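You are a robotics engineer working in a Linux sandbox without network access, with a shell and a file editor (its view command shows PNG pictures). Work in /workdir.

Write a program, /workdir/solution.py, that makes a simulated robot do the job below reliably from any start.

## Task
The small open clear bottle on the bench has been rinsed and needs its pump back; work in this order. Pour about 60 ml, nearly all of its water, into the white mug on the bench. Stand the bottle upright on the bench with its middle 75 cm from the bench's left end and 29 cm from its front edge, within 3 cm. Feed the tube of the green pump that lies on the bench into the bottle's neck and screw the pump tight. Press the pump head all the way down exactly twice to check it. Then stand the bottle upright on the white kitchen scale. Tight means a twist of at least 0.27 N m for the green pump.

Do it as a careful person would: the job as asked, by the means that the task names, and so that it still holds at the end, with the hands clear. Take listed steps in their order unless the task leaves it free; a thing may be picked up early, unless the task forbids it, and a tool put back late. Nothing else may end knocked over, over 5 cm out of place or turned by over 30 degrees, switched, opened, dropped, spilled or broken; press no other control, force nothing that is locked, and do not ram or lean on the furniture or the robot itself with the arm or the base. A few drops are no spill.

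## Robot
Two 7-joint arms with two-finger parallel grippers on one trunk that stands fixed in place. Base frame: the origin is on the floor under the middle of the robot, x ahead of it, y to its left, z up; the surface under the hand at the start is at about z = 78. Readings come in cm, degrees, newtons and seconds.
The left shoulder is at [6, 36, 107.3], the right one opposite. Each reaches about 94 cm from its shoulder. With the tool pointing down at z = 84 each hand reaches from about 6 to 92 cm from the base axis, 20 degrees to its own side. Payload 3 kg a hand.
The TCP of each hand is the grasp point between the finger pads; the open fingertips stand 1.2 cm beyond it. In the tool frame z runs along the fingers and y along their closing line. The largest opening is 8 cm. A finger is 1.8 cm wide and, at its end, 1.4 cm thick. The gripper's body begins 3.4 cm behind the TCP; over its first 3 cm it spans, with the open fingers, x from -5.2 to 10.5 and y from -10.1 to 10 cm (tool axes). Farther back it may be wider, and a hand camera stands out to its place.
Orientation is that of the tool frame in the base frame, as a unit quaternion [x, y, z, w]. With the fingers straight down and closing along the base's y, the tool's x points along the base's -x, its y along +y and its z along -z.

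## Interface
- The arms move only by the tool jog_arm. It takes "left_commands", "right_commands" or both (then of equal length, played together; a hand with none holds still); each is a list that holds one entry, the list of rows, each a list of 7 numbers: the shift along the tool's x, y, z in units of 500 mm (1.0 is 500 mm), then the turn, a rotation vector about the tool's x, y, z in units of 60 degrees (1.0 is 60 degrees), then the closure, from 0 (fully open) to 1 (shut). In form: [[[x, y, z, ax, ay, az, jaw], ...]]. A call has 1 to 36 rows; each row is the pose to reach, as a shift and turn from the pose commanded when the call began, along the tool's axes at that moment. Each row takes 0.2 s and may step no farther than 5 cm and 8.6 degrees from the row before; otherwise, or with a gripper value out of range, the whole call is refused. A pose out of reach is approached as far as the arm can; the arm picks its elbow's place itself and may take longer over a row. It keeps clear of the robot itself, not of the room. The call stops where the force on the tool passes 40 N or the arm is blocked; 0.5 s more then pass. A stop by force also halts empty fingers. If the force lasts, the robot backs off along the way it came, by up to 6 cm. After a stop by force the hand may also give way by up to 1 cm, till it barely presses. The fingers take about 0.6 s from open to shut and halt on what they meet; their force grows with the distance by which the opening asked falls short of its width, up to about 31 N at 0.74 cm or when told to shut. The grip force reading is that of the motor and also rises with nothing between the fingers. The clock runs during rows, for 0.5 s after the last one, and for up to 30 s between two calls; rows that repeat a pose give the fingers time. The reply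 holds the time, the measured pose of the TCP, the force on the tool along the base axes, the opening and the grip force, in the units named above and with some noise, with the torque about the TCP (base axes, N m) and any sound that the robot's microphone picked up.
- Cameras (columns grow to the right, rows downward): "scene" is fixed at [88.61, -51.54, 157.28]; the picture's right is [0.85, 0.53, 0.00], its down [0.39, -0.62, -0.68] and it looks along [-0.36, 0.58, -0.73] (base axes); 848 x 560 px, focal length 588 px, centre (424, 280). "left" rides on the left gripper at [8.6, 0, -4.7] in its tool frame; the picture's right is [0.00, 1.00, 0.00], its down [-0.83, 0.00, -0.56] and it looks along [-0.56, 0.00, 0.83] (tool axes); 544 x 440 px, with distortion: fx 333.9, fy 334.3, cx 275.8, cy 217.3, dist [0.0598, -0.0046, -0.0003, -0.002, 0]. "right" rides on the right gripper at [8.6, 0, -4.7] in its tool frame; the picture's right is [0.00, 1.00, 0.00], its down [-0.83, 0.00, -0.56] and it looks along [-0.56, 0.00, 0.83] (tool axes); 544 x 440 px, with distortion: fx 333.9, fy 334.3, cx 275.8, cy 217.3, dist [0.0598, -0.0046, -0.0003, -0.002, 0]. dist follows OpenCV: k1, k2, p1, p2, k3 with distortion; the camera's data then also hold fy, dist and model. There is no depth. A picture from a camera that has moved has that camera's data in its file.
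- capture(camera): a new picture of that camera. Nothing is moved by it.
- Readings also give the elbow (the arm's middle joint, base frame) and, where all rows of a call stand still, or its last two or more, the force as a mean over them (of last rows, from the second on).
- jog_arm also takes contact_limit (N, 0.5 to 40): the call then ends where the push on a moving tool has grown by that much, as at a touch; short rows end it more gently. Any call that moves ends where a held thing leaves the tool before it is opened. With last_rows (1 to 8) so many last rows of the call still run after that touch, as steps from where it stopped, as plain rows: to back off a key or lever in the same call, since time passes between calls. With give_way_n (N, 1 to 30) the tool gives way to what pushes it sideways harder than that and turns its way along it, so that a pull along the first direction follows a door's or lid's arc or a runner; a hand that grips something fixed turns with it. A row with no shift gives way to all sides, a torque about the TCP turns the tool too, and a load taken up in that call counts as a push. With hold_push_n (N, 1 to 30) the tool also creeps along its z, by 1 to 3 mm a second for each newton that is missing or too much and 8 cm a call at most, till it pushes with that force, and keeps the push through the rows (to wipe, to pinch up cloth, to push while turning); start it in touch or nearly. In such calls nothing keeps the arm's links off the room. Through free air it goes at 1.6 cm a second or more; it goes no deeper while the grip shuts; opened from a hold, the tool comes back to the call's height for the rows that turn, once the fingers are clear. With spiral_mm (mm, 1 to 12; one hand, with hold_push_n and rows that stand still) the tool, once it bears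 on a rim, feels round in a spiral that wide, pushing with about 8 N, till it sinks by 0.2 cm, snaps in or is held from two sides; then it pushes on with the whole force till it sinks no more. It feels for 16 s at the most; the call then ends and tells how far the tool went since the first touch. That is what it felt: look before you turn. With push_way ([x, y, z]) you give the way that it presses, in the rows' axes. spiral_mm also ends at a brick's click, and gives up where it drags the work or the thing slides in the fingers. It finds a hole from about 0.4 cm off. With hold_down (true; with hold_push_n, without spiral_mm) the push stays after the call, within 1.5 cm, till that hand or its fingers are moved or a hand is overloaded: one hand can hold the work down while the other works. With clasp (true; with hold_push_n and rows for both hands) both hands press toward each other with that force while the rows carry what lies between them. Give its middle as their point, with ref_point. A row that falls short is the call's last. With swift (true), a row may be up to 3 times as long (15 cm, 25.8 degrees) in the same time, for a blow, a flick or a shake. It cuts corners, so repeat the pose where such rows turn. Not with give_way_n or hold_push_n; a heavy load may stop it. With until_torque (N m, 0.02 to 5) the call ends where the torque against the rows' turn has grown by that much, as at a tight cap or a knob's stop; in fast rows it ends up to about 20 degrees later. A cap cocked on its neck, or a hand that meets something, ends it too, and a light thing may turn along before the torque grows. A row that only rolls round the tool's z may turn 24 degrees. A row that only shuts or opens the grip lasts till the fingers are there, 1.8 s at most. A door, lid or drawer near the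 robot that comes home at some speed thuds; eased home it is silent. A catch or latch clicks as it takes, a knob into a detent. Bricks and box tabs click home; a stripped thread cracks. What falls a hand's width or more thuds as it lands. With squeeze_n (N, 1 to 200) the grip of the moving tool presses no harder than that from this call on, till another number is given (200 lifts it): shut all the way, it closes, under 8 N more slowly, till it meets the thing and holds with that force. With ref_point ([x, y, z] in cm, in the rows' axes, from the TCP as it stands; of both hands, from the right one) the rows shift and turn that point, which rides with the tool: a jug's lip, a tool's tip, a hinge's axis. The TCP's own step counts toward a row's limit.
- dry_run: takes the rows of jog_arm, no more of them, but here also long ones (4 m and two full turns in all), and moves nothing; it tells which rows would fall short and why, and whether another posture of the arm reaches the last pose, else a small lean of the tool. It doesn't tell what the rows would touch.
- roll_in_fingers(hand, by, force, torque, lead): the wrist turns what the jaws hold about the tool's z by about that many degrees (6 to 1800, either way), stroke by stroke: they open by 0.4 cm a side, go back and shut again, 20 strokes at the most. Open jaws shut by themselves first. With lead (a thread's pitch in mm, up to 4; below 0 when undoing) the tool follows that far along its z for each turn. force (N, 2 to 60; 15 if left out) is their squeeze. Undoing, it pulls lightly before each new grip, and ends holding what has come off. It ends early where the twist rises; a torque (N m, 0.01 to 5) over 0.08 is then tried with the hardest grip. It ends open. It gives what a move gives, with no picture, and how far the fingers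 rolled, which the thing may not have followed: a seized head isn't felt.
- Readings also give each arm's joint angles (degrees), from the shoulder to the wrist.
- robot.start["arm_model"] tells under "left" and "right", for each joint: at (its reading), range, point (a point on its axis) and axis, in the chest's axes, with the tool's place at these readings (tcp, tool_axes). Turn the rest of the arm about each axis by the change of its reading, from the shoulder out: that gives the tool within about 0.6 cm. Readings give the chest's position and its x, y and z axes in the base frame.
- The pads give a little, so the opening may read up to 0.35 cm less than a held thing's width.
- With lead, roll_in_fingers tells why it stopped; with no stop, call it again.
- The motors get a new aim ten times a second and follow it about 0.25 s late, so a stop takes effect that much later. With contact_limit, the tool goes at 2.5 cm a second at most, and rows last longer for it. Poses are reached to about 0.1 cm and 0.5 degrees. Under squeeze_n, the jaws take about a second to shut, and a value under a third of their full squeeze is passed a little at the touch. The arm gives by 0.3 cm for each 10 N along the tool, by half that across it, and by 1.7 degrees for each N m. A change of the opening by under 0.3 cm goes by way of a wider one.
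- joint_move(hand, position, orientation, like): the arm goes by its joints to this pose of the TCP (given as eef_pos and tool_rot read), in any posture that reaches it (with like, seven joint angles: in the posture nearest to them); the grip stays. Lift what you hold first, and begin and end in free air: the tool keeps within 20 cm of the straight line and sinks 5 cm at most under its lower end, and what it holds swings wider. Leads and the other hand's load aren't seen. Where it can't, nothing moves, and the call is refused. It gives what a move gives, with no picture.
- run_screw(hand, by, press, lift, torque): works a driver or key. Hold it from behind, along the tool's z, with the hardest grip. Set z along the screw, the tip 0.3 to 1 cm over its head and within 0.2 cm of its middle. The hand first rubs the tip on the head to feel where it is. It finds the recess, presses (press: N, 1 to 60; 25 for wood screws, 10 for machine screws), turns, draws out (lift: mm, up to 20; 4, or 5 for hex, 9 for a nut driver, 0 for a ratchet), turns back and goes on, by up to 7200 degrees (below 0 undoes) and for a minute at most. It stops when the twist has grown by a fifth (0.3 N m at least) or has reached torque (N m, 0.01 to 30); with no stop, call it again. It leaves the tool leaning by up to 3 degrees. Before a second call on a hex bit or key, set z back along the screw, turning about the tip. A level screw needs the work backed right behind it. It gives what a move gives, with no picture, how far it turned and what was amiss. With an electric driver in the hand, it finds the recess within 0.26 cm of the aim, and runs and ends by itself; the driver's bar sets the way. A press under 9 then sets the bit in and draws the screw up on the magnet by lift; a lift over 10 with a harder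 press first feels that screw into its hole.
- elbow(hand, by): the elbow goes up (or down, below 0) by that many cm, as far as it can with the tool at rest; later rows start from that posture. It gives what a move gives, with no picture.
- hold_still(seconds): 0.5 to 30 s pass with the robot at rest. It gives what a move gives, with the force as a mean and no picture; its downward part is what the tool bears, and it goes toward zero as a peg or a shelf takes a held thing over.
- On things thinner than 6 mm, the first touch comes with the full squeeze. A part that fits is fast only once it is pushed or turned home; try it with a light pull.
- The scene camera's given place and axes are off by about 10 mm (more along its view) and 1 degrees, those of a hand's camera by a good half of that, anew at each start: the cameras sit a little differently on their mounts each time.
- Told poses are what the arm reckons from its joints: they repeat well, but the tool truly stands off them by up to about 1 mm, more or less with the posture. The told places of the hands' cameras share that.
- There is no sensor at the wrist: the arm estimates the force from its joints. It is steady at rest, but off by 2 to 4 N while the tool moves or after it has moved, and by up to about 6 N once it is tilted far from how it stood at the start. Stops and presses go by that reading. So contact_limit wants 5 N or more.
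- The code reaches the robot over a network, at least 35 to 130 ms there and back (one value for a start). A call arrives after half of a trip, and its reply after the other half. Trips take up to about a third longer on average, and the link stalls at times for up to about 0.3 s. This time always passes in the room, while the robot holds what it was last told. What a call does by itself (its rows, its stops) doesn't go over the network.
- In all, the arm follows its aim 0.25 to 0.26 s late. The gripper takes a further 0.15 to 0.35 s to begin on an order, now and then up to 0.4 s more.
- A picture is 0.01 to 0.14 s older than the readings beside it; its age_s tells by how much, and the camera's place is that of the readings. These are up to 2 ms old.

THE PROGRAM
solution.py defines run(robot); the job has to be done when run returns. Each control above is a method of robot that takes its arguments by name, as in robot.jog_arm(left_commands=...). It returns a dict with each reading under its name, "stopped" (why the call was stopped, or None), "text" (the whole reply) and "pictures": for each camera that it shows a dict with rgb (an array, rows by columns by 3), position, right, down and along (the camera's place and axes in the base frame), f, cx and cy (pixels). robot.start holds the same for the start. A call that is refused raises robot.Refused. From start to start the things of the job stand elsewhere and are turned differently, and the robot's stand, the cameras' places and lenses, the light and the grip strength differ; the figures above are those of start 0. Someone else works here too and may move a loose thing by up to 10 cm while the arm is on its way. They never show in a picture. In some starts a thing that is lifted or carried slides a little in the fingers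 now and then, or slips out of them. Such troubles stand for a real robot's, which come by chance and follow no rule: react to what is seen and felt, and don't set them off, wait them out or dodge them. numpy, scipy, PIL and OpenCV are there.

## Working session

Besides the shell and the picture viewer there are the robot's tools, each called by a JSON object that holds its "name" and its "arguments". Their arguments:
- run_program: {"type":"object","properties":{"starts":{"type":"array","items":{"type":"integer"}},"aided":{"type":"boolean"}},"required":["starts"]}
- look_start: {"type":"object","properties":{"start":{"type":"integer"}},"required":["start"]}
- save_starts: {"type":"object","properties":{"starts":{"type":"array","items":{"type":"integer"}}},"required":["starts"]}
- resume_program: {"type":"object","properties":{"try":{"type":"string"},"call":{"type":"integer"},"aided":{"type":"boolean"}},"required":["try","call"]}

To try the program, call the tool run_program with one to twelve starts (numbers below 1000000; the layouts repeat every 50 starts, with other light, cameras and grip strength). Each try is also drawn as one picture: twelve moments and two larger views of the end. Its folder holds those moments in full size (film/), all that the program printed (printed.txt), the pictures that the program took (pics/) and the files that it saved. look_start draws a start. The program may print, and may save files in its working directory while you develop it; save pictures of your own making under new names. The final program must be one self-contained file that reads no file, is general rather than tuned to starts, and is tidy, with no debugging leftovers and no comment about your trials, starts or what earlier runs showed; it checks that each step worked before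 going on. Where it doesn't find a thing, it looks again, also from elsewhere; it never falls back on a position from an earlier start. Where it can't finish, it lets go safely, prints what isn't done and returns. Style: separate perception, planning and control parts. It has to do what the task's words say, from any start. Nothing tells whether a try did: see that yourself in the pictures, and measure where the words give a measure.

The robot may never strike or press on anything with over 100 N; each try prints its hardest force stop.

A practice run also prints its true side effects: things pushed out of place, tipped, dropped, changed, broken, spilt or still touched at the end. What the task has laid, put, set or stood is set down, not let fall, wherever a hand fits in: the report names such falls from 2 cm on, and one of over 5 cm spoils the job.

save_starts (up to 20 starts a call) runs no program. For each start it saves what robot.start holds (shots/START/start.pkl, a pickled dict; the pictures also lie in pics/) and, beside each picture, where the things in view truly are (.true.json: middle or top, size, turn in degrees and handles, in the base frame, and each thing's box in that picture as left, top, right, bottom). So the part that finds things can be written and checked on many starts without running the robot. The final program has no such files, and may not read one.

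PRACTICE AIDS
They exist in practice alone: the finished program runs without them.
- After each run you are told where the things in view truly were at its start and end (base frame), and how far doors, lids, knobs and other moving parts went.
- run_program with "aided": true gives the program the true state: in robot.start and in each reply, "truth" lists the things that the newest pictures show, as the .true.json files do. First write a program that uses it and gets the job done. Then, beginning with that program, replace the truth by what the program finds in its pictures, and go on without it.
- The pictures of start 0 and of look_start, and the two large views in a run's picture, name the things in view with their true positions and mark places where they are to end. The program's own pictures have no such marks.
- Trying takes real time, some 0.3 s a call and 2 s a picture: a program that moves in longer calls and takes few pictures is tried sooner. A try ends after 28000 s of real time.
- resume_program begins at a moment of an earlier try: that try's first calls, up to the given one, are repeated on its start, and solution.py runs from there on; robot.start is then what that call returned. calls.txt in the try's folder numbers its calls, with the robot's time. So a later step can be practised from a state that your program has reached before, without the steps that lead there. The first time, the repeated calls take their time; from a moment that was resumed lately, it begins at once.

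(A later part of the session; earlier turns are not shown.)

```bash
cd /workdir && cat dev/parts/c_things*
```

```text
def hide_fingers(view, tool, opening):
    tcp, axes = tool
    for side in (1, -1):
        tip = box((-0.95, 0.95), side * (opening / 2 + np.array([-0.02, 1.5])), (-0.6, 1.25))
        root = box((-1.2, 1.2), side * (opening / 2 + np.array([0.7, 3.2])), (-2.4,))
        view.hide(tcp + np.vstack([tip, root]) @ axes.T)


def find_bench_corner(view):
    """Front left corner of the bench and the direction from its front edge inward, or None."""
    red, warmth = blur(np.log(view.rgb[..., 0] + 6), 0.7), blur(view.warmth, 1.0)

    def edge(points, inward):
        """A step up in red or in warmth across each line of points, with wood behind it."""
        inner, outer = view.project(points + 0.4 * inward), view.project(points - 0.4 * inward)
        rise = np.maximum(sample(red, inner) - sample(red, outer), 2 * (sample(warmth, inner) - sample(warmth, outer)))
        wood = np.min([view.read(warmth, points + d * inward) for d in (0.8, 2.5, 5)], 0) > view.wood - 0.1
        return seen_mean(np.tanh(rise / 0.25) * wood, sample(view.free, inner) * sample(view.free, outer),
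                         0.6 * points.shape[1])

    below = at_height(view.origin, BENCH_Z)

    def front(lines):
        inward = heading(lines[:, 1])[:, None]
        along = np.cross(Z, inward) * np.linspace(-25, 20, 46)[:, None]
        return edge(below + lines[:, :1, None] * X + along, inward)

    (ahead, angle), front_fit = search(front, [-10, 0], [25, 6], [0.2, 0.5])
    start, inward = below + ahead * X, heading(angle)
    leftward = np.cross(Z, inward)
    (aside,), end_fit = search(
        lambda offsets: edge(start + offsets[:, :, None] * leftward + np.arange(1.0, 21)[:, None] * inward, -leftward),
        [20], [30], [0.2])
    return (start + aside * leftward, angle) if min(front_fit, end_fit) > 0.65 else None


BOTTLE_PROFILE = np.array([(0.4, 2.45, 1.9), (2.5, 2.45, 1.9), (4.6, 2.45, 1.9), (6.7, 2.45, 1.9), (8.8, 2.45, 1.9),
                           (9.5, 2.25, 1.8), (11.1, 1.25, 1.2), (11.6, 1.17, 1.17), (12.7, 1.17, 1.17)])
MOUTH_Z, MOUTH_RADIUS, LYING_AXIS = 12.78, 1.15, 2.0


def silhouette(eyes, profile, pieces):
    """Segments along the sides of an oval body (rows of z and half axes) as seen from each eye, and which exist."""
    ex, ey, ez = eyes.T[..., None]
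    share = np.repeat(np.linspace(0, 1, pieces + 1), 2)[1:-1]
    low, high = profile[:-1, None], profile[1:, None]
    z, a, b = (low + (high - low) * share[:, None]).reshape(-1, 3).T
    dz, da, db = np.repeat((high - low)[:, 0], len(share), 0).T
    grazing = (a * b - (z - ez) * (da * b + a * db) / (2 * dz)) / (np.hypot(b * ex, a * ey) + 1e-6)
    angle = np.arctan2(a * ey, b * ex) + np.array([1, -1])[:, None, None] * np.arccos(grazing.clip(-1, 1))
    points = np.stack([a * np.cos(angle), b * np.sin(angle), np.broadcast_to(z, angle.shape)], -1)
    exists = (np.abs(grazing) < 0.9).reshape(len(eyes), -1, 2).all(-1)
    return np.hstack(points).reshape(len(eyes), -1, 2, 3), np.hstack([exists, exists])


def yawed(degrees):
    """For each angle, the axes (as rows) of a thing that is turned so far about the upright."""
    x = heading(degrees)
    return np.stack([x, np.cross(Z, x), np.broadcast_to(Z, x.shape)], 1)


def standing(poses):
    """Feet and axes (as rows) of bottles that stand at these (x, y, yaw)."""
    return places(poses), yawed(poses[:, 2])


def lying(poses):
    """Feet and axes (as rows) of bottles that lie at these (x, y of the middle, direction of the mouth, roll)."""
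    along = heading(poses[:, 2])
    flat = np.stack([np.cross(Z, along), np.broadcast_to(Z, along.shape), along], 1)
    return places(poses, BENCH_Z + LYING_AXIS) - MOUTH_Z / 2 * along, yawed(poses[:, 3]) @ flat


def bottle_outline(eye, feet, frames):
    """Segments along the outline of these bottles as seen from eye, and which of them exist."""
    eyes = np.einsum("nij,nj->ni", frames, eye - feet)
    segments, exists = ([part] for part in silhouette(eyes, BOTTLE_PROFILE, 3))
    steep = np.hypot(eyes[:, :1], eyes[:, 1:2]) < 0.45 * eyes[:, 2:]
    for shape, shows in ((ring(MOUTH_RADIUS, MOUTH_Z, 12), np.ones_like(steep)),
                         (ring(1, 8.8, 32) * [2.42, 1.87, 1], steep)):
        segments.append(np.broadcast_to(shape, (len(feet),) + shape.shape))
        exists.append(np.repeat(shows, len(shape), 1))
    return feet[:, None, None] + np.concatenate(segments, 1) @ frames[:, None], np.concatenate(exists, 1)


def fit_outline(view, placed, start, span, grid, step):
    """The bottle's pose, as placed takes it, by its outline, and the fit; first on a grid, then in finer steps."""
    def fit(spread):
        def score(poses):
            segments, exists = bottle_outline(view.origin, *placed(poses))
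            values, seen = view.follows(segments, spread * view.pixels_per_cm(at_height(start, 85)))
            return seen_mean(values, seen * exists, 0.85 * exists.sum(1))
        return score

    pose, _ = search(fit(0.2), start, span, grid)
    pose, _ = refine(fit(0.12), pose, step, 2)
    return refine(fit(0.04), pose, np.array(step) / 2.5, 2)


def fit_bottle(view, near, reach):
    return fit_outline(view, standing, [*near[:2], 0], [reach, reach, 60], [0.3, 0.3, 60], [0.15, 0.15, 30])


def glassy(view, near):
    """An image that is high on clear plastic: greyer than the wood about it, streaky, and not white, dark or green."""
    size = view.pixels_per_cm(at_height(near, 83))
    warmth = blur(view.warmth, 0.25 * size)
    patch = cv2.getStructuringElement(cv2.MORPH_ELLIPSE, (int(3.75 * size) | 1,) * 2)
    wood = cv2.resize(cv2.morphologyEx(warmth[::2, ::2], cv2.MORPH_CLOSE, patch), warmth.shape[::-1])
    grey = np.clip((wood - warmth - 0.02) / 0.06, 0, 1)
    slope = np.linalg.norm(view.slope(0.8), axis=2)
    streaky = np.clip(slope / np.percentile(slope, 40) / 4 - 0.6, 0, 1)
    light, (low, high) = blur(view.light, 0.5 * size), sorted((view.wood_light, view.bench_colour()[1]))
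    other = np.clip((light - high - 0.13) / 0.3, 0, 1) + np.clip(2 * (low - light) - 1, 0, 1)
    clear = 0.3 * grey + 0.15 * streaky
    return blur(clear - (view.green > 0.2), 0.6 * size) - 1.2 * blur(clear, 3.5 * size) - 0.7 * other


def along_axis(view, image, feet, frames):
    """An image's mean along each bottle's axis."""
    axis = feet[:, None] + np.arange(1.5, 10, 2)[:, None] * frames[:, None, 2]
    return seen_mean(view.read(image, axis), view.read(view.free, axis), 5)


def find_bottle(view, near, reach, allowed):
    """The standing bottle's (x, y, yaw) from above, by its glassy look and its outline, and the fit."""
    image = glassy(view, near)

    def glass(xy):
        return np.where(allowed(xy), along_axis(view, image, *standing(places(xy, 0))), -np.inf)

    fits = [fit_bottle(view, xy, 2.1) for xy in peaks(glass, near, reach, 0.7, 4, 4)]
    return max(((pose, fit + glass(pose[None])[0]) for pose, fit in fits), key=lambda f: f[1], default=(None, 0))


def find_fallen_bottle(view, near, reach, allowed):
    """The lying bottle's (x, y, direction of the mouth, roll), and the fit."""
    image, directions = glassy(view, near) + 0.3 * blur(view.neutral, 3) - 0.15, np.arange(0, 180, 20.0)

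    def glass(xy):
        poses = np.array([(x, y, direction, 0) for x, y in xy for direction in directions])
        return along_axis(view, image, *lying(poses)).reshape(len(xy), -1)

    fits = [fit_outline(view, lying, [*xy, directions[glass([xy]).argmax()] + flip, 0], [2.5, 2.5, 12, 0],
                        [0.5, 0.5, 6, 1], [0.25, 0.25, 3, 45])
            for xy in peaks(lambda xy: np.where(allowed(xy), glass(xy).max(1), -np.inf), near, reach, 1.2, 4, 5)
            for flip in (0, 180)]
    return max(((pose, fit + 2 * along_axis(view, image, *lying(pose[None]))[0]) for pose, fit in fits),
               key=lambda f: f[1], default=(None, 0))


def find_mouth(view, expected, axes, span):
    """The bottle's mouth from close by: its middle, the bottle's lean about y of its expected axes, and the fit.

    span bounds the search: three shifts along these axes, and the lean.
    """
    eye = (view.origin - expected) @ axes
    near = bearing(eye)
    neck = np.concatenate([ring(MOUTH_RADIUS, 0, 48), ring(1.05, 0, 16, near - 100, near + 100),
                           ring(1.06, -1.53, 6, near + 135, near + 225), ring(1.28, -1.32, 12, near - 70, near + 70),
                           ring(1.18, -1.6, 12, near - 70, near + 70),
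                           silhouette(eye[None], np.array([(-1.2, 1.2, 1.2), (-0.15, 1.2, 1.2)]), 8)[0][0]])
    frames = yawed(np.arange(0, 180, 15.0))
    shoulders, exist = silhouette(frames @ eye, BOTTLE_PROFILE[3:7] - (MOUTH_Z, 0, 0), 4)
    shoulders = shoulders @ frames[:, None]

    def edges(shape, moves, sigma):
        leans = Rotation.from_rotvec(np.radians(moves[:, 3:]) * Y).as_matrix()
        points = moves[:, None, :3] + shape.reshape(-1, 3) @ leans.transpose(0, 2, 1)
        return view.follows((expected + points @ axes.T).reshape(len(moves), *shape.shape), sigma)

    def fit(sigma, whole):
        def score(moves):
            value = seen_mean(*edges(neck, moves, sigma), 80)
            if whole:
                values, seen = edges(shoulders, moves, sigma + 1)
                value = 0.7 * value + 0.3 * seen_mean(values, seen * exist, 14).max(1)
            return value - 0.03 * np.linalg.norm(moves[:, :3], axis=1) - 0.003 * np.abs(moves[:, 3])
        return score

    step = np.array([0.1, 0.08, 0.08, 4]) * (np.array(span) > 0)
    starts = [search(fit(4, False), [0, 0, height, 0], [*span[:2], span[2] / 5, span[3]], step + 1e-9)[0]
              for height in np.linspace(-0.8, 0.8, 5) * span[2]]
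    move, _ = max((refine(fit(2, True), start, step / 2, 1) for start in starts), key=lambda found: found[1])
    move, quality = refine(fit(1, True), move, step / 4, 2)
    return (expected + axes @ move[:3], move[3]), quality


MUG_RADIUS, MUG_TOP = 3.9, 87.5


def find_mug(view, near, reach, allowed, share=0.85):
    """Middle of the mug's rim, a thin white ring of which at least that share is in sight, and the fit."""
    edges = np.concatenate([ring(MUG_RADIUS, 0, 24), ring(MUG_RADIUS - 0.42, 0, 24)])
    spokes = heading(np.arange(0, 360, 15.0))
    size = view.pixels_per_cm(at_height(near, MUG_TOP))

    def fit(spread):
        def score(xy):
            middles = places(xy, MUG_TOP)[:, None]
            inner, top, outer = (view.project(middles + (MUG_RADIUS + d) * spokes) for d in (-0.9, -0.2, 0.5))
            ridge = sample(view.light, top) - (sample(view.light, inner) + sample(view.light, outer)) / 2
            white = seen_mean(np.clip(ridge / 0.3, -1, 1), sample(view.free, top), share * len(spokes))
            round_ = seen_mean(*view.follows(middles[:, None] + edges, spread * size), share * len(edges))
            return np.where(allowed(xy), (round_ + white) / 2, -np.inf)
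        return score

    fits = [refine(fit(0.06), xy, [0.2, 0.2], 3) for xy in peaks(fit(0.25), near, reach, 0.4, 5, 3)]
    return max(fits, key=lambda f: f[1], default=(None, 0))


SCALE_HALF, SCALE_TOP = np.array([11.0, 8.5, 0]), 79.8


def find_scale(view, near, reach, share=0.85, yaws=(0, 90)):
    """The white scale's (x, y, yaw), with yaw pointing away from its keys, and the fit; yaws is (middle, span)."""
    along = np.linspace(-0.8, 0.8, 9)
    border = np.array([(s, t, 0) for s in (1, -1) for t in along] + [(t, s, 0) for s in (1, -1) for t in along])
    outward = np.where(np.abs(border) == 1, border, 0)

    def laid(poses, shape):
        x = heading(poses[:, 2])[:, None]
        return places(poses, SCALE_TOP)[:, None] + shape[:, :1] * x + shape[:, 1:2] * np.cross(Z, x)

    def fit(margin):
        def score(poses):
            inner, outer = (view.project(laid(poses, border * SCALE_HALF + d * outward)) for d in (-margin, margin))
            step = np.tanh((sample(view.light, inner) - sample(view.light, outer)) / 0.3)
            return seen_mean(step * np.minimum(4 * sample(view.neutral, inner) + 0.3, 1),
                             sample(view.free, inner) * sample(view.free, outer), share * len(border))
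        return score

    pose, _ = search(fit(1.5), [near[0], near[1], yaws[0]], [reach, reach, yaws[1]], [1.5, 1.5, 10])
    pose, _ = refine(fit(0.8), pose, [1, 1, 5], 2)
    pose, quality = refine(fit(0.3), pose, [0.3, 0.3, 1.5], 2)
    keys = box(np.arange(-9.5, -6.9, 0.3), np.arange(-6.5, 6.6, 0.3), (0,))
    dark = (view.light - blur(view.light, 8) < -0.3) * view.free
    here, opposite = (view.read(dark, laid(pose[None], end * keys)).sum() for end in (1, -1))
    return pose + [0, 0, 180 * (opposite > here)], quality


def disc(radius, z, x=0.0):
    return radius * heading(np.arange(0, 360, 15.0)) + [x, 0, z]


COLLAR_RADIUS, COLLAR_FOOT, HEAD_TOP, TUBE_TIP, STROKE = 1.39, -0.73, 3.88, -11.8, 1.1
COLLAR_Z = MOUTH_Z - 0.4


def pump_parts():
    """Convex parts (corners, green or not) of the pump: origin in the collar, z toward the head, x along the spout."""
    return [(np.vstack([disc(COLLAR_RADIUS, COLLAR_FOOT), disc(COLLAR_RADIUS, 0.62), disc(1.27, 0.73)]), True),
            (np.vstack([disc(0.89, 0.73), disc(0.89, 0.92)]), False),
            (np.vstack([disc(0.3, 0.92), disc(0.3, 2.36)]), False),
            (np.vstack([disc(0.6, 2.36), disc(0.6, 3.3)]), True),
            (np.vstack([disc(0.8, 3.25), disc(1.02, 3.52), disc(0.77, HEAD_TOP),
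                        disc(0.38, 3.27, 2.5), disc(0.38, 3.6, 2.5)]), True)]


def fit_pump(view, pose_of, starts, steps):
    """Fits the pump's green silhouette; pose_of turns parameters into (origin, axes). Gives them and the overlap."""
    parts, steps = pump_parts(), np.array(steps)
    origin, axes = pose_of(starts[0])
    uv = view.project(origin + box((-3.6, 3.6), (-3.6, 3.6), (-2, 5)) @ axes.T)
    u0, v0 = np.maximum(uv.min(0), 0).astype(int)
    u1, v1 = np.maximum(uv.max(0), 0).astype(int)
    green = np.clip((view.green[v0:v1, u0:u1] - 0.22) / 0.3, 0, 1)
    if green.sum() < 20:
        return np.array(starts[0], float), 0.0
    enclosed = binary_fill_holes(view.green[v0:v1, u0:u1] > 0.15) & (green < 1)
    highlights = cv2.morphologyEx(enclosed.astype(np.uint8), cv2.MORPH_OPEN, np.ones((7, 7)))
    free = view.free[v0:v1, u0:u1] * (1 - highlights)
    green = green * free

    def overlap(parameters):
        origin, axes = pose_of(parameters)
        eye = (view.origin - origin) @ axes[:, 2]
        drawn = np.zeros(free.shape, np.uint8)
        for corners, is_green in sorted(parts, key=lambda part: -abs(part[0][:, 2].mean() - eye)):
            outline = np.round((view.project(origin + corners @ axes.T) - [u0, v0]) * 16).astype(np.int32)
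            cv2.fillConvexPoly(drawn, cv2.convexHull(outline), 255 * is_green, cv2.LINE_AA, 4)
        drawn = drawn * free / 255
        both = (drawn * green).sum()
        return float(both / (drawn.sum() + green.sum() - both))

    best = np.array(max(starts, key=overlap), float)
    simplex = np.vstack([np.zeros(len(best)), np.eye(len(best))])
    for scale in (1.0, 0.4):
        result = minimize(lambda move: -overlap(best + move * steps), simplex[0], method="Nelder-Mead",
                          options={"initial_simplex": scale * simplex, "xatol": 0.02, "fatol": 1e-4, "maxfev": 250})
        best = best + result.x * steps
    return best, -result.fun


def lying_pump(parameters, z=BENCH_Z + 1.4):
    """Pose of a level pump from (x, y, direction of the head, roll of the spout from straight up)."""
    x, y, yaw, roll = parameters
    spout = turn(heading(yaw), roll) @ Z
    return np.array([x, y, z]), np.column_stack([spout, np.cross(heading(yaw), spout), heading(yaw)])


def green_patches(view, near, reach, z):
    """Middles, taken to be at height z, of the strongly green patches that are about as large as the pump."""
    green = (view.green > 0.4) & (view.free > 0)
    gap = int(1.8 * view.pixels_per_cm(at_height(near, z))) + 1
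    count, labels = cv2.connectedComponents(cv2.dilate(green.astype(np.uint8), np.ones((gap, gap), np.uint8)))
    for label in range(1, count):
        rows, columns = np.nonzero((labels == label) & green)
        if len(rows) >= 25:
            spots = view.on_level(np.c_[columns, rows], z)
            if apart(spots.mean(0), near) < reach and 0.8 < np.linalg.norm(spots.std(0)) < 4.5:
                yield spots.mean(0)


def fit_lying_pump(view, starts, z=BENCH_Z + 1.4):
    return fit_pump(view, lambda parameters: lying_pump(parameters, z), starts, [0.4, 0.4, 10, 20])


def find_pump(view, near, reach, z=BENCH_Z + 1.4, rolls=(-112, 112)):
    """Parameters of the lying pump, and the fit."""
    fits = [fit_lying_pump(view, [(*(middle - 1.3 * heading(yaw))[:2], yaw, roll)
                                  for yaw in range(0, 360, 15) for roll in rolls], z)
            for middle in green_patches(view, near, reach, z)]
    return max(fits, key=lambda f: f[1], default=(None, 0))


def find_collar(view, expected, axes):
    """Middle of the pump's collar from close by, by its sides and its lower edge, and the fit; axes are the pump's."""
    eye = (view.origin - expected) @ axes
    half = np.degrees(np.arccos(COLLAR_RADIUS / np.hypot(*eye[:2])))
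    first, last = bearing(eye) - half, bearing(eye) + half
    heights = np.linspace(-0.62, 0.5, 15)[:, None] * Z
    line = np.vstack([COLLAR_RADIUS * heading(first) + heights[::-1],
                      (COLLAR_RADIUS - 0.02) * heading(np.linspace(first, last, 21)) + COLLAR_FOOT * Z,
                      COLLAR_RADIUS * heading(last) + heights])
    shape = np.stack([line[:-1], line[1:]], 1)
    green = np.maximum(view.rgb[..., 1] - np.maximum(view.rgb[..., 0], view.rgb[..., 2]), 0)
    green = np.minimum(green / max(np.percentile(green, 97), 30), 1)

    def fit(width):
        image = blur(green, 0.6 * width)

        def score(shifts):
            uv = view.project(expected + (shifts[:, None, None] + shape) @ axes.T)
            middle, normal = across(uv[:, :, 0], uv[:, :, 1])
            inner, outer = middle + width * normal, middle - width * normal
            return seen_mean(np.tanh(2 * (sample(image, inner) - sample(image, outer))),
                             sample(view.free, inner) * sample(view.free, outer), 30)
        return score

    shift, _ = search(fit(7), [0, 0, 0], [0.9, 0.9, 1.2], [0.1, 0.1, 0.1])
    shift, _ = refine(fit(3), shift, [0.06, 0.06, 0.06], 2)
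    shift, quality = refine(fit(1.8), shift, [0.03, 0.03, 0.03], 3)
    return expected + axes @ shift, quality


def find_capped_bottle(view, near, reach, ground):
    """Foot of the bottle that stands at the height ground, by the pump that is on it, and the fit."""
    fits = []
    for middle in green_patches(view, near, reach, ground + COLLAR_Z + 1.6):
        place, fit = fit_pump(view, lambda p: (at_height(p, ground + COLLAR_Z), turn(Z, p[2])),
                              [(*(middle - 0.4 * heading(yaw))[:2], yaw) for yaw in range(0, 360, 30)], [0.4, 0.4, 20])
        fits.append((at_height(place, ground), fit))
    return max(fits, key=lambda f: f[1], default=(None, 0))


def find_fallen_capped_bottle(view, near, reach, ground):
    """The (x, y, direction of the mouth) of the bottle that lies at the height ground, by its pump, and the fit."""
    pump, fit = find_pump(view, near, reach + 8, ground + LYING_AXIS, range(0, 360, 45))
    if pump is None:
        return None, 0
    return np.array([*(pump[:2] - (COLLAR_Z - MOUTH_Z / 2) * heading(pump[2])[:2]), pump[2]]), fit


def find_held_pump(view, tool):
    """The pump between the fingers: its collar in the tool's axes, the tool's pitch that has it upright, the fit."""
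    def pose_of(parameters):
        x, z, pitch, roll = parameters
        return tool[0] + tool[1] @ (x, 0, z), tool[1] @ hand_frame(0, pitch).T @ turn(Z, roll)

    starts = list(itertools.product((0, -0.6), (0.25, 0.75), (14,), range(0, 360, 30)))
    (x, z, pitch, _), fit = fit_pump(view, pose_of, starts, [0.2, 0.15, 3, 10])
    return (np.array([x, 0, z]), pitch), fit


SURE = {"bottle": 0.55, "near bottle": 0.42, "fallen bottle": 0.62, "capped bottle": 0.7, "outline": 0.3, "mouth": 0.22,
        "collar": 0.45, "mug": 0.72, "near mug": 0.55, "scale": 0.6, "pump": 0.72, "held pump": 0.65}
SEARCHED = {"bottle": 30, "mug": 42, "scale": 36, "pump": 45}
```

```bash
cd /workdir && cat dev/parts/d_plan*
```

```text
SIDES = {"left": 1, "right": -1}
CAMERA = np.array([8.6, 0, -4.7])
PAD_MIDDLE = 0.3
PUMP_PITCH, RAISING_PITCH = 14, 8
THREAD_LEAD = 0.33
CARRY_Z, CLEAR_Z = 96.0, 104.0
WRIST, EASY_REACH = 21.0, 76.5

Grip = namedtuple("Grip", "side yaw pitch height lead")
Solid = namedtuple("Solid", "middle yaw half radius top")


def filled(xs, ys, zs, step=1.5):
    return box(*(np.linspace(low, high, int((high - low) / step) + 2) for low, high in (xs, ys, zs)))


HAND_POINTS = np.vstack([
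    filled((-1, 1), (-5.4, 5.4), (-3.4, 1.2)), filled((-2.3, 2.3), (-10.1, 10.1), (-6, -3.4)),
    filled((-3.2, 3.2), (-10.1, 10.1), (-10, -6)), filled((-5.2, -2), (-2.3, 2.3), (-8, -3.4)),
    filled((7, 10.5), (-1.5, 1.5), (-7, -3.4)), *(disc(5.5, z) for z in range(-26, -10, 3))])


def distances(points, solid):
    """How far points are outside an upright solid with a rounded footprint."""
    local = ((points - at_height(solid.middle, 0)) @ turn(Z, solid.yaw))[:, :2]
    aside = np.linalg.norm(np.maximum(np.abs(local) - solid.half, 0), axis=1) - solid.radius
    above = points[:, 2] - solid.top
    return np.hypot(np.maximum(aside, 0), np.maximum(above, 0)) + np.minimum(np.maximum(aside, above), 0)


def clearance(poses, solids):
    """Least distance of the hand, along the way through these poses, from the solids."""
    points = np.vstack([tcp + HAND_POINTS @ axes.T for tcp, axes in interpolated(poses[0], poses, 2, 10)])
    return min((distances(points, solid).min() for solid in solids), default=np.inf)


def solids_of(known):
    """The room that the known things take up."""
    shapes = {"mug": lambda mug: Solid(mug, 0, 0, MUG_RADIUS, MUG_TOP),
              "scale": lambda scale: Solid(scale, scale[2], SCALE_HALF[:2], 0, SCALE_TOP + 0.4),
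              "pump": lambda pump: Solid(pump[:2] - 4 * heading(pump[2])[:2], pump[2], (6.5, 0), 2.5, BENCH_Z + 3),
              "bottle": lambda foot: Solid(foot, 0, 0, 2.5, foot[2] + MOUTH_Z)}
    return {name: shapes[name](place) for name, place in known.items()}


def handle_ring(mug):
    """The ring that the mug's handle may be anywhere in."""
    return Solid(mug, 0, 0, 7.8, MUG_TOP - 1)


def shoulder(side):
    return np.array([6.0, 36.0 * SIDES[side], 107.3])


def seen_from_shoulder(side, place):
    return bearing(at_height(place, 0) - shoulder(side))


def overreach(side, pose):
    """The level shift by which the wrist at this pose is beyond the arm's easy reach."""
    arm = pose[0] - WRIST * pose[1][:, 2] - shoulder(side)
    level = at_height(arm, 0)
    return unit(level) * max(np.linalg.norm(level) - np.sqrt(EASY_REACH ** 2 - arm[2] ** 2), 0)


def drawn_in(side, pose):
    return pose[0] - overreach(side, pose), pose[1]


def goal_on_bench(corner, inward):
    return corner + 29 * heading(inward) - 75 * heading(inward + 90)


def camera_pose(eye, yaw, pitch):
    """Tool pose that puts the hand's camera at eye; it looks straight down at a pitch of 56."""
    axes = hand_frame(yaw, pitch)
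    return np.asarray(eye, float) - axes @ CAMERA, axes


def park_pose(side):
    return np.array([44.0, 52.0 * SIDES[side], 120.0]), hand_frame(180, 90)


def corner_poses():
    return [camera_pose(eye, 180, 58) for eye in ((45, 45, 130), (45, 60, 132), (35, 50, 136), (55, 32, 132))]


def survey_poses(goal):
    """Hands and poses to look over the work from, the likeliest first."""
    stands = (("left", -5, 14, 74), ("right", -5, -20, 78), ("right", -2, -16, 94), ("left", -2, 12, 92),
              ("left", -8, 2, 62), ("left", -2, 26, 80), ("right", -8, -6, 62), ("right", -2, -32, 80))
    middle = np.array([min(goal[0], 61), goal[1], 128])
    return [(side, drawn_in(side, camera_pose(middle + (x, y, 0), 180, pitch))) for side, x, y, pitch in stands]


def yaw_and_pitch(axes):
    return bearing(np.cross(Z, axes[:, 1])), np.degrees(np.arctan2(-axes[2, 2], axes[2, 0]))


def way_out(side, tcp, axes):
    """Poses that draw a low hand back and up, and turn a level one's fingers down."""
    yaw, pitch = yaw_and_pitch(axes)
    poses = []
    if pitch < 45 and tcp[2] < CLEAR_Z - 4:
        tcp = tcp - 8 * heading(yaw) + Z
        poses.append((tcp, axes))
    if tcp[2] < CLEAR_Z - 1:
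        tcp = at_height(tcp, CLEAR_Z)
        poses.append((tcp, axes))
    if pitch < 45:
        poses.append((tcp, hand_frame(yaw + 35 * np.sign(wrap(yaw - seen_from_shoulder(side, tcp))), 56)))
    return [drawn_in(side, pose) for pose in poses]


def way_to(side, start, end):
    """Poses from start out into free air and on to end; a wide turn goes round the way that the wrist allows."""
    poses = way_out(side, *start)
    ends = (poses or [start])[-1], end
    stop = seen_from_shoulder(side, end[0]) + 45
    first, last = ((yaw_and_pitch(axes)[0] - stop) % 360 + stop for _, axes in ends)
    if abs(first - last) > 130:
        poses.append(drawn_in(side, ((ends[0][0] + end[0]) / 2, hand_frame((first + last) / 2, 85))))
    return poses + [end]


def pour_grips(side, place):
    """Backhand grips, which leave the wrist room to tip the bottle."""
    sign = SIDES[side]
    return [Grip(side, seen_from_shoulder(side, place) + sign * (58 + more), 8, 6.5, sign)
            for more in (0, 10, -10, 20, -20, 30, 40)]


def hold_grips(side, place):
    """Low, level forehand grips, which leave the other hand room at the neck."""
    return [Grip(side, -SIDES[side] * yaw, 0, 6.2, -SIDES[side]) for yaw in (60, 50, 70, 42, 80, 90)]


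def by_room(grips, foot, known):
    """The grips that keep the hand off the other things, those with ample room first."""
    solids = [solid for name, solid in solids_of(known).items() if name != "bottle"]
    handles = [handle_ring(known["mug"])] if "mug" in known else []
    free = [grip for grip in grips if clearance(grip_approach(foot, grip), solids) > 0.2]
    return sorted(free, key=lambda grip: -min(clearance(grip_approach(foot, grip), handles), 0.8))


def grip_pose(foot, grip, back=0.0, up=0.0):
    return foot + (grip.height + up) * Z - (PAD_MIDDLE + back) * heading(grip.yaw), hand_frame(grip.yaw, grip.pitch)


def grip_approach(foot, grip):
    """Poses from looking down on the bottle, by way of looking at its side, to the grip."""
    above = camera_pose(foot + 30 * Z, grip.yaw + 35 * grip.lead, 56)
    between = grip_pose(foot, grip, 12, 9)[0], hand_frame(grip.yaw + 12 * grip.lead, 30)
    return [drawn_in(grip.side, above), drawn_in(grip.side, between), grip_pose(foot, grip, 9, 1.5),
            grip_pose(foot, grip)]


def carried_to(foot, grip, mouth):
    """Tool pose that has the held bottle, with its mouth there in the tool's axes, upright on foot."""
    axes = hand_frame(grip.yaw, grip.pitch)
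    return foot + MOUTH_Z * Z - axes @ mouth, axes


def fallen_approach(side, spot, direction):
    """Poses from looking down on the bottle that lies on spot to gripping its middle, the camera on the mouth's side."""
    axes = hand_frame(direction, 90 + RAISING_PITCH)
    return [drawn_in(side, camera_pose(spot + 32 * Z + 8 * heading(direction), direction, 74)),
            (spot + 13 * Z, axes), (spot + (LYING_AXIS + PAD_MIDDLE) * Z, axes)]


def raising(start, foot, grip):
    """Poses that take the bottle from lying in the fingers at start to hanging upright over foot."""
    (above, turned), (tcp, axes) = grip_approach(foot, grip)[0], grip_pose(foot, grip)
    return way_to(grip.side, start, (at_height(above, CLEAR_Z), turned)) + [(at_height(tcp, CARRY_Z + 2), axes)]


POUR_STYLES = ((40, 56, 64), (34, 58, 70), (28, 62, 76), (48, 62, 76), (20, 65, 80))


def pour_pose(side, grip, mouth, mug, style, tilt):
    """Tool pose with the bottle tipped by tilt and its lip over the mug; the hand stays above the handle."""
    sign, (outward, spin, last_spin) = SIDES[side], style
    upright = hand_frame(0, grip.pitch)
    axes = turn(Y, tilt) @ turn(Z, sign * np.interp(tilt, (85, 115), (spin, last_spin))) @ upright
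    axes = turn(Z, seen_from_shoulder(side, mug) + sign * outward - bearing(axes[:, 2])) @ axes
    along = axes @ upright.T @ Z
    height = np.interp(tilt, (30, 50, 70, 90, 115), (12.5, 10, 7, 4.8, 3)) + 0.08 * (spin - 56)
    lip = at_height(mug, MUG_TOP + height) - 1.3 * unit(along * (1, 1, 0))
    return lip - MOUTH_RADIUS * unit(along * along[2] - Z) - axes @ mouth, axes


def mug_lookout(side, grip, mouth, mug, style):
    """A pose on the way to pouring from which the mug shows beside the held bottle."""
    axes = pour_pose(side, grip, mouth, mug, style, 25)[1]
    return at_height(mug, MUG_TOP) - axes @ (CAMERA + (-12.5, 11 * SIDES[side], 16.5)), axes


def pump_approach(pump):
    """Poses from looking down on the lying pump to gripping its collar, the camera on the head's side."""
    collar, axes = lying_pump(pump)[0], hand_frame(pump[2], 90 + PUMP_PITCH)
    at = collar + 0.25 * Z
    return [camera_pose(collar + 30 * Z + 8 * heading(pump[2]), pump[2], 74),
            (at + 13 * Z + 3 * heading(pump[2]), axes), (at + 4 * Z, axes), (at, axes)]


def pump_upright(collar, yaw, held, lean=0.0):
    """Tool pose that has the held pump upright, or leaning so far away from the hand, with its collar there."""
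    axes = hand_frame(yaw, held.pitch + lean)
    return collar - axes @ held.collar, axes


def pump_waiting(goal):
    """Poses that swing the lifted pump upright, off to the right of the bottle."""
    tcp = at_height(goal, CLEAR_Z) + (-3, -23, 0)
    return [(tcp, hand_frame(100, 70)), (tcp, hand_frame(70, PUMP_PITCH))]


def collar_pose(collar, yaw, back=0.0):
    return collar - (0.25 + back) * heading(yaw), hand_frame(yaw, PUMP_PITCH)


def stroke_yaws(collar, hold):
    """First and last yaw of a screwing stroke: within the right arm's reach and clear of the left hand."""
    ahead = seen_from_shoulder("right", collar)
    first, last = min(ahead + 96, hold.yaw + 190), max(ahead + 21, hold.yaw + 118)
    while first > last + 30 and overreach("right", collar_pose(collar, first)).any():
        first -= 2
    return first, last


def press_pose(collar, above):
    """The shut fingers upright, their tips that far above the pump's head."""
    return collar + (HEAD_TOP + 1.2 + above) * Z, hand_frame(140, 90)


def pan_of(scale):
    return at_height(scale, SCALE_TOP) + 1.8 * heading(scale[2])


def scale_lookout(scale):
    """A place for the right camera from which the scale shows beside the left hand."""
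    return drawn_in("right", camera_pose(at_height(scale, 119) - (4, 30, 0), 250, 92))


def interpolated(start, poses, step, angle):
    """Poses along straight lines through the given ones, no farther apart than step and angle."""
    dense = []
    for (p0, r0), (p1, r1) in zip([start] + list(poses), poses):
        rotation = Rotation.from_matrix(r0.T @ r1).as_rotvec()
        count = int(np.ceil(max(np.linalg.norm(p1 - p0) / step, np.degrees(np.linalg.norm(rotation)) / angle, 1)))
        dense += [(p0 + (p1 - p0) * share, r0 @ Rotation.from_rotvec(rotation * share).as_matrix())
                  for share in np.arange(1, count + 1) / count]
    return dense


def angle_between(a, b):
    return float(np.degrees(Rotation.from_matrix(a.T @ b).magnitude()))
```

```bash
cd /workdir && sed -n 1,380p dev/parts/e_control.py
```

```text
OPEN, AJAR, SHUT = 0.0, 0.42, 1.0
TIGHT, ON_RIM = 0.35, 0.38
TRIES = 5

HeldBottle = namedtuple("HeldBottle", "grip mouth home")
HeldPump = namedtuple("HeldPump", "collar pitch bias home")


class Missed(Exception):
    """A step did not work out; it may be tried again."""


def check(condition, trouble):
    if not condition:
        raise Missed(trouble)


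class Hand:
    """One arm with its gripper and camera; both hands share the dict of the latest readings."""

    def __init__(self, robot, readings, side):
        self.robot, self.readings, self.side = robot, readings, side
        self.jaw, self.width, self.load, self.aim = OPEN, 8.0, None, self.pose
        self.shots, self.mount, self.wood = [], None, None
        self.eye = self.in_tool(robot.start["pictures"][side]["position"])
        self.view_of(robot.start["pictures"][side])

    def reading(self, name):
        return np.array(self.readings[f"{self.side}_{name}"])

    @property
    def pose(self):
        return self.reading("eef_pos"), Rotation.from_quat(self.reading("tool_rot")).as_matrix()

    def in_tool(self, point):
        tcp, axes = self.pose
        return axes.T @ (point - tcp)

    def in_base(self, point):
        tcp, axes = self.pose
        return tcp + axes @ point

    def commands(self, start, poses):
        tcp, axes = start
        turns = Rotation.from_matrix([axes.T @ pose[1] for pose in poses]).as_rotvec(degrees=True)
        rows = [[*(axes.T @ (pose[0] - tcp) / 50), *(turned / 60), self.jaw] for pose, turned in zip(poses, turns)]
        return {f"{self.side}_commands": [np.round(rows, 5).tolist()]}

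    def reaches(self, poses):
        return "every row is in reach" in self.robot.dry_run(**self.commands(self.pose, poses))["text"]

    def jog(self, start, poses, **options):
        """One call through the poses, reckoned from start; gives the reason if it was stopped."""
        reply = self.robot.jog_arm(**self.commands(start, poses), **options)
        self.readings.update(reply)
        self.aim = self.pose if reply["stopped"] else poses[-1]
        if self.load and ("left the tool" in (reply["stopped"] or "") or self.reading("opening") < self.width - 1.25):
            self.rest(1)
            self.width = self.reading("opening")
            self.load = self.load if self.width > 0.3 else None
            raise Missed(f"what the {self.side} hand held has slipped")
        return reply["stopped"]

    def follow(self, poses, step, angle, **options):
        """Goes through the poses in as few calls as may be; gives the reason if it was stopped."""
        ahead = interpolated(self.pose, poses, step, angle)
        while ahead:
            axes = self.pose[1]
            batch = list(itertools.takewhile(lambda pose: angle_between(axes, pose[1]) < 100, ahead[:36]))
            ahead = ahead[len(batch):]
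            stopped = self.jog(self.pose, batch, **options)
            if stopped:
                return stopped
            tcp, axes = self.pose
            check(np.linalg.norm(tcp - batch[-1][0]) < 2.5 and angle_between(axes, batch[-1][1]) < 8,
                  f"the {self.side} arm fell short")
        return None

    def move(self, *poses, step=4.5, angle=7):
        stopped = self.follow(poses, step, angle)
        check(not stopped, stopped)

    def travel(self, pose):
        self.move(*way_to(self.side, self.pose, pose))

    def feel(self, pose, limit=6, step=0.25):
        """Goes slowly toward the pose; tells whether something was touched on the way."""
        return bool(self.follow([pose], step, 3, contact_limit=limit))

    def lower(self, pose):
        """Lowers what is held toward the pose by feel, till it bears on something twice running at one height."""
        for _ in range(6):
            height = self.pose[0][2]
            if not self.feel(pose, step=0.45) or height - self.pose[0][2] < 0.4:
                return

    def push(self, *poses, step=0.3, angle=6):
        """Moves the aim through the poses, whatever the arm gives under its load."""
        stopped = self.jog(self.aim, interpolated(self.aim, poses, step, angle))
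        check(not stopped, stopped)

    def wiggle_down(self):
        """Presses down lightly and feels round in a small spiral till what is held sinks."""
        self.jog(self.pose, [self.pose], hold_push_n=6, spiral_mm=4, push_way=(self.pose[1].T @ -Z).tolist())
        self.aim = self.pose

    def grip(self, jaw, squeeze=200):
        self.jaw = jaw
        self.readings.update(self.robot.jog_arm(**self.commands(self.aim, [self.aim]), squeeze_n=squeeze))
        self.width = self.reading("opening")
        return self.width

    def rest(self, seconds=0.5):
        self.readings.update(self.robot.hold_still(seconds=seconds))

    def look(self):
        self.rest()
        return self.view_of(self.robot.capture(camera=self.side)["pictures"][self.side])

    def view_of(self, picture):
        """Makes a view of a new picture; the first ones with open fingers also tell how the camera is mounted."""
        picture, opening = dict(picture, position=self.in_base(self.eye)), float(self.reading("opening"))
        if len(self.shots) < 5 and (opening > 7.5 or not self.shots):
            self.shots.append((picture, self.pose, opening))
            self.mount = find_mount(self.shots)[0]
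        overview = picture["position"][2] > 120
        view = View(picture, self.mount, None if overview else self.wood)
        self.wood = view.wood, view.wood_light
        hide_fingers(view, self.pose, opening)
        return view

    def park(self):
        """Unless it holds something: opens the fingers, draws them back, and goes out of the way."""
        if self.load:
            return
        if self.jaw != OPEN:
            self.grip(OPEN)
        tcp, axes = park_pose(self.side)
        try:
            if np.linalg.norm(self.pose[0] - tcp) > 2:
                self.travel((tcp, axes))
        except Missed:
            check(self.pose[0][2] > CLEAR_Z - 2, f"the {self.side} hand does not get clear")
            self.readings.update(self.robot.joint_move(
                hand=self.side, position=tcp.tolist(), orientation=Rotation.from_matrix(axes).as_quat().tolist(),
                like=list(self.robot.start[f"{self.side}_joint angles"])))


class Job:
    """The steps of the job. Each one first sees to what it needs, so that it can be tried again."""

    def __init__(self, robot):
        readings = dict(robot.start)
        self.left, self.right = self.hands = [Hand(robot, readings, side) for side in SIDES]
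        self.goal = None
        self.known = {}
        self.fallen = None
        self.handled = self.poured = self.spilled = self.capped = False
        self.mismatch = np.zeros(3)
        self.presses = 0

    # Finding things

    def find_goal(self):
        self.right.park()
        for pose in corner_poses():
            self.left.move(pose)
            corner = find_bench_corner(self.left.look())
            if corner:
                self.goal = goal_on_bench(*corner)
                return
        raise Missed("the bench's corner is not to be seen")

    def vacant(self, xy, *names):
        """Which of these spots are not taken by the named things."""
        solids = solids_of(self.known)
        return np.all([np.ones(len(xy))] + [distances(places(xy), solids[n]) > 1.5 for n in names if n in solids], 0)

    def sight_bottle(self, view, near, reach):
        """The bottle's foot, or None. If it has fallen: the spot under its middle; its direction is then noted."""
        def allowed(xy):
            return self.vacant(xy, "mug", "scale") & (np.abs(xy[:, 0] - self.goal[0]) < 28)

        ground = BENCH_Z
        if self.capped:
            if "scale" in self.known and distances(places(np.array([near])), solids_of(self.known)["scale"])[0] <= 0:
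                ground = SCALE_TOP
            (foot, stands), least = find_capped_bottle(view, near, reach, ground), SURE["capped bottle"]
            fallen, lies = find_fallen_capped_bottle(view, near, reach, ground)
        else:
            if "mug" in self.known:
                view.hide(at_height(self.known["mug"], 0) + np.vstack([disc(MUG_RADIUS, z) for z in (BENCH_Z, MUG_TOP)]))
            (foot, stands), least = find_bottle(view, near, reach, allowed), SURE["bottle" if reach > 20 else "near bottle"]
            fallen, lies = find_fallen_bottle(view, near, reach, allowed) if self.handled else (None, 0)
        self.fallen = fallen[2] if lies > max(stands + 0.05, SURE["fallen bottle"]) else None
        if self.fallen is not None:
            return at_height(fallen, ground)
        return at_height(foot, ground) if stands > least else None

    def sight(self, name, view, near, reach):
        """Looks for a thing in this view; notes its place and gives it if it is there."""
        if name == "bottle":
            place = self.sight_bottle(view, near, reach)
        else:
            finder = {"pump": find_pump, "scale": find_scale,
                      "mug": lambda *where: find_mug(*where, lambda xy: self.vacant(xy, "scale"))}[name]
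            place, fit = finder(view, near, reach)
            place = place if fit > SURE[name] else None
        if place is not None:
            self.known[name] = place
        return place

    def survey(self, *names):
        """Looks over the bench with the empty hands, from one place after another, till these things are found."""
        for side, pose in survey_poses(self.goal):
            hand = self.left if side == "left" else self.right
            missing = [name for name in names if name not in self.known]
            if missing and not hand.load:
                self.make_room(hand)
                hand.travel(pose)
                view = hand.look()
                for name in missing:
                    self.sight(name, view, self.goal, SEARCHED[name])

    def place_of(self, name):
        self.survey(name)
        check(name in self.known, f"the {name} is not to be seen")
        return self.known[name]

    def look_down_on(self, name, hand, pose_over):
        """Goes to the pose over a thing and follows the thing till it is seen right there."""
        for _ in range(4):
            place = self.place_of(name)
            self.make_room(hand)
            hand.travel(pose_over(place))
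            del self.known[name]
            seen = self.sight(name, hand.look(), place, 14)
            if seen is not None and apart(seen, place) < 3:
                return seen
        raise Missed(f"the {name} is not where it seemed to be")

    def make_room(self, hand):
        (self.right if hand is self.left else self.left).park()

    # Handling the bottle

    def see_mouth(self, hand, grip, expected, view, span):
        """The mouth of the bottle between the fingers, and how far the bottle leans away from the hand."""
        upright = hand.pose[1] @ hand_frame(0, grip.pitch).T
        if self.capped:
            sunk = (MOUTH_Z - COLLAR_Z) * upright[:, 2]
            collar, fit = find_collar(view, expected - sunk, upright)
            mouth = collar + sunk
            ahead, _, up = (mouth - hand.pose[0]) @ upright
            lean = np.clip(np.degrees(np.arctan2(ahead - PAD_MIDDLE, up)), -span[3], span[3])
        else:
            (mouth, lean), fit = find_mouth(view, expected, upright, span)
        check(fit > SURE["collar" if self.capped else "mouth"], "the bottle's neck is not to be seen in the fingers")
        return mouth, lean

    def follow_mouth(self, hand, view=None, standing=False):
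        """Notes how the bottle sits in the hand by now, and gives its mouth in the base frame."""
        grip, mouth, home = hand.load
        mouth, lean = self.see_mouth(hand, grip, hand.in_base(mouth), view or hand.look(),
                                     (0.9, 0.3, 0.8, 0) if standing else (1.2, 0.16, 1.2, 12))
        if abs(lean) > 3.5:
            grip = grip._replace(pitch=np.clip(grip.pitch - lean, 0, 25))
        hand.load = HeldBottle(grip, hand.in_tool(mouth), home)
        return mouth

    def grips_at(self, hand, foot, kind):
        grips = by_room(kind(hand.side, foot), foot, self.known)
        check(grips, "there is no room for the hand beside the bottle")
        return grips

    def take_bottle(self, hand, kind):
        """Grips the standing bottle, with a look from above, one from the side and one between the fingers."""
        self.standing_bottle()
        foot = self.look_down_on("bottle", hand, lambda at: grip_approach(at, self.grips_at(hand, at, kind)[0])[0])
        check(self.fallen is None, "the bottle has fallen over")
        grip = next((g for g in self.grips_at(hand, foot, kind) if hand.reaches(grip_approach(foot, g))), None)
        check(grip, "the bottle is out of reach")
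        self.handled = True
        hand.move(*grip_approach(foot, grip)[1:3])
        if not self.capped:
            place, fit = fit_bottle(hand.look(), foot, 2.4)
            check(fit > SURE["outline"], "the bottle is not in front of the fingers")
            foot = at_height(place, BENCH_Z)
        hand.move(grip_pose(foot, grip, 6, 0.4), grip_pose(foot, grip), step=2)
        mouth, _ = self.see_mouth(hand, grip, foot + MOUTH_Z * Z, hand.look(), (0.9, 0.9, 0.4, 0))
        foot = self.known["bottle"] = at_height(mouth, foot[2])
        if apart(grip_pose(foot, grip)[0], hand.pose[0]) > 0.15:
            hand.move(grip_pose(foot, grip))
        check(3.2 < hand.grip(SHUT) < 5.2, "the fingers did not close on the bottle")
        hand.load = HeldBottle(grip, hand.in_tool(foot + MOUTH_Z * Z) * (1, 0, 1), foot)
        self.follow_mouth(hand, standing=True)

    def lift_bottle(self, hand):
        tcp, axes = hand.pose
        self.known.pop("bottle", None)
        if tcp[2] < CARRY_Z - 1:
            hand.move((at_height(tcp, CARRY_Z), axes), step=1.5)
        self.follow_mouth(hand)

    def hover(self, hand, foot):
        """Carries the bottle to hang upright a little above foot, turned so that the hand has room there."""
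        self.lift_bottle(hand)
        held = hand.load.grip
        kind = pour_grips if held.lead == SIDES[hand.side] else hold_grips
        for grip in self.grips_at(hand, foot, kind):
            grip = grip._replace(pitch=held.pitch)
            tcp, axes = carried_to(foot, grip, hand.load.mouth)
            path = [(at_height(tcp, CARRY_Z), axes), (tcp + 2 * Z, axes)]
            if hand.reaches(path + grip_approach(foot, grip)[::-1]):
                hand.load = hand.load._replace(grip=grip)
                hand.move(path[0], step=3)
                self.follow_mouth(hand)
                return hand.move(path[1], step=3)
        raise Missed("the bottle's place is out of reach")

    def set_down(self, hand, foot):
        """Lowers the hovering bottle by feel till it stands, and keeps hold of it."""
        self.follow_mouth(hand)
        for _ in range(3):
            touched = hand.feel(carried_to(foot - Z, hand.load.grip, hand.load.mouth))
            mouth = self.follow_mouth(hand)
            if touched and abs(mouth[2] - foot[2] - MOUTH_Z) < 0.6:
                self.known["bottle"] = at_height(mouth, foot[2])
                hand.load = hand.load._replace(home=self.known["bottle"])
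                return
        raise Missed("the bottle did not come to stand")

    def release_bottle(self, hand):
        """Lets go of the standing bottle, and gives its place as seen from above."""
        grip, foot = hand.load.grip, self.known.pop("bottle")
        hand.load = None
        hand.grip(OPEN)
        tcp, axes = hand.pose
        hand.move((tcp - 4 * heading(grip.yaw) + 0.4 * Z, axes), *grip_approach(foot, grip)[2::-1], step=3)
        seen = self.sight("bottle", hand.look(), foot, 6)
        check(seen is not None and self.fallen is None, "the bottle does not stand where it was let go")
        return seen

    def stand_at_goal(self, hand):
        self.hover(hand, self.goal)
        self.set_down(hand, self.goal)
        return self.release_bottle(hand)

    def standing_bottle(self):
        """The bottle's foot. If it has fallen over, it is first picked up from above and stood on its place."""
        spot, direction = self.place_of("bottle"), self.fallen
        if direction is None:
            return spot

        def can_pick(hand):
            first, *rest = fallen_approach(hand.side, spot, direction)
            return not hand.load and hand.reaches(way_to(hand.side, hand.pose, first) + rest)

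        hand = next(filter(can_pick, self.hands), None)
        check(hand, "the fallen bottle is out of reach")
        spot = self.look_down_on("bottle", hand, lambda at: fallen_approach(hand.side, at, direction)[0])
        if self.fallen is None:
            return spot
        check(abs(wrap(self.fallen - direction)) < 30, "the fallen bottle lies another way than it seemed")
        _, over, at = fallen_approach(hand.side, spot, self.fallen)
        hand.jaw = 0.15
        hand.move(over)
        hand.lower(at)
        check(hand.pose[0][2] < at[0][2] + 0.9, "the fingers met something on their way to the fallen bottle")
        del self.known["bottle"]
        check(3.2 < hand.grip(SHUT) < 5.2, "the fingers did not close on the fallen bottle")
        grip = self.grips_at(hand, self.goal, hold_grips)[0]._replace(pitch=RAISING_PITCH)
        mouth = spot + LYING_AXIS * Z + MOUTH_Z / 2 * heading(self.fallen)
        hand.load = HeldBottle(grip, hand.in_tool(mouth) * (1, 0, 1), self.goal)
        self.fallen, self.spilled = None, not self.poured
        hand.move(over, step=1.5)
        hand.move(*raising(over, self.goal, grip), step=3)
        return self.stand_at_goal(hand)
```

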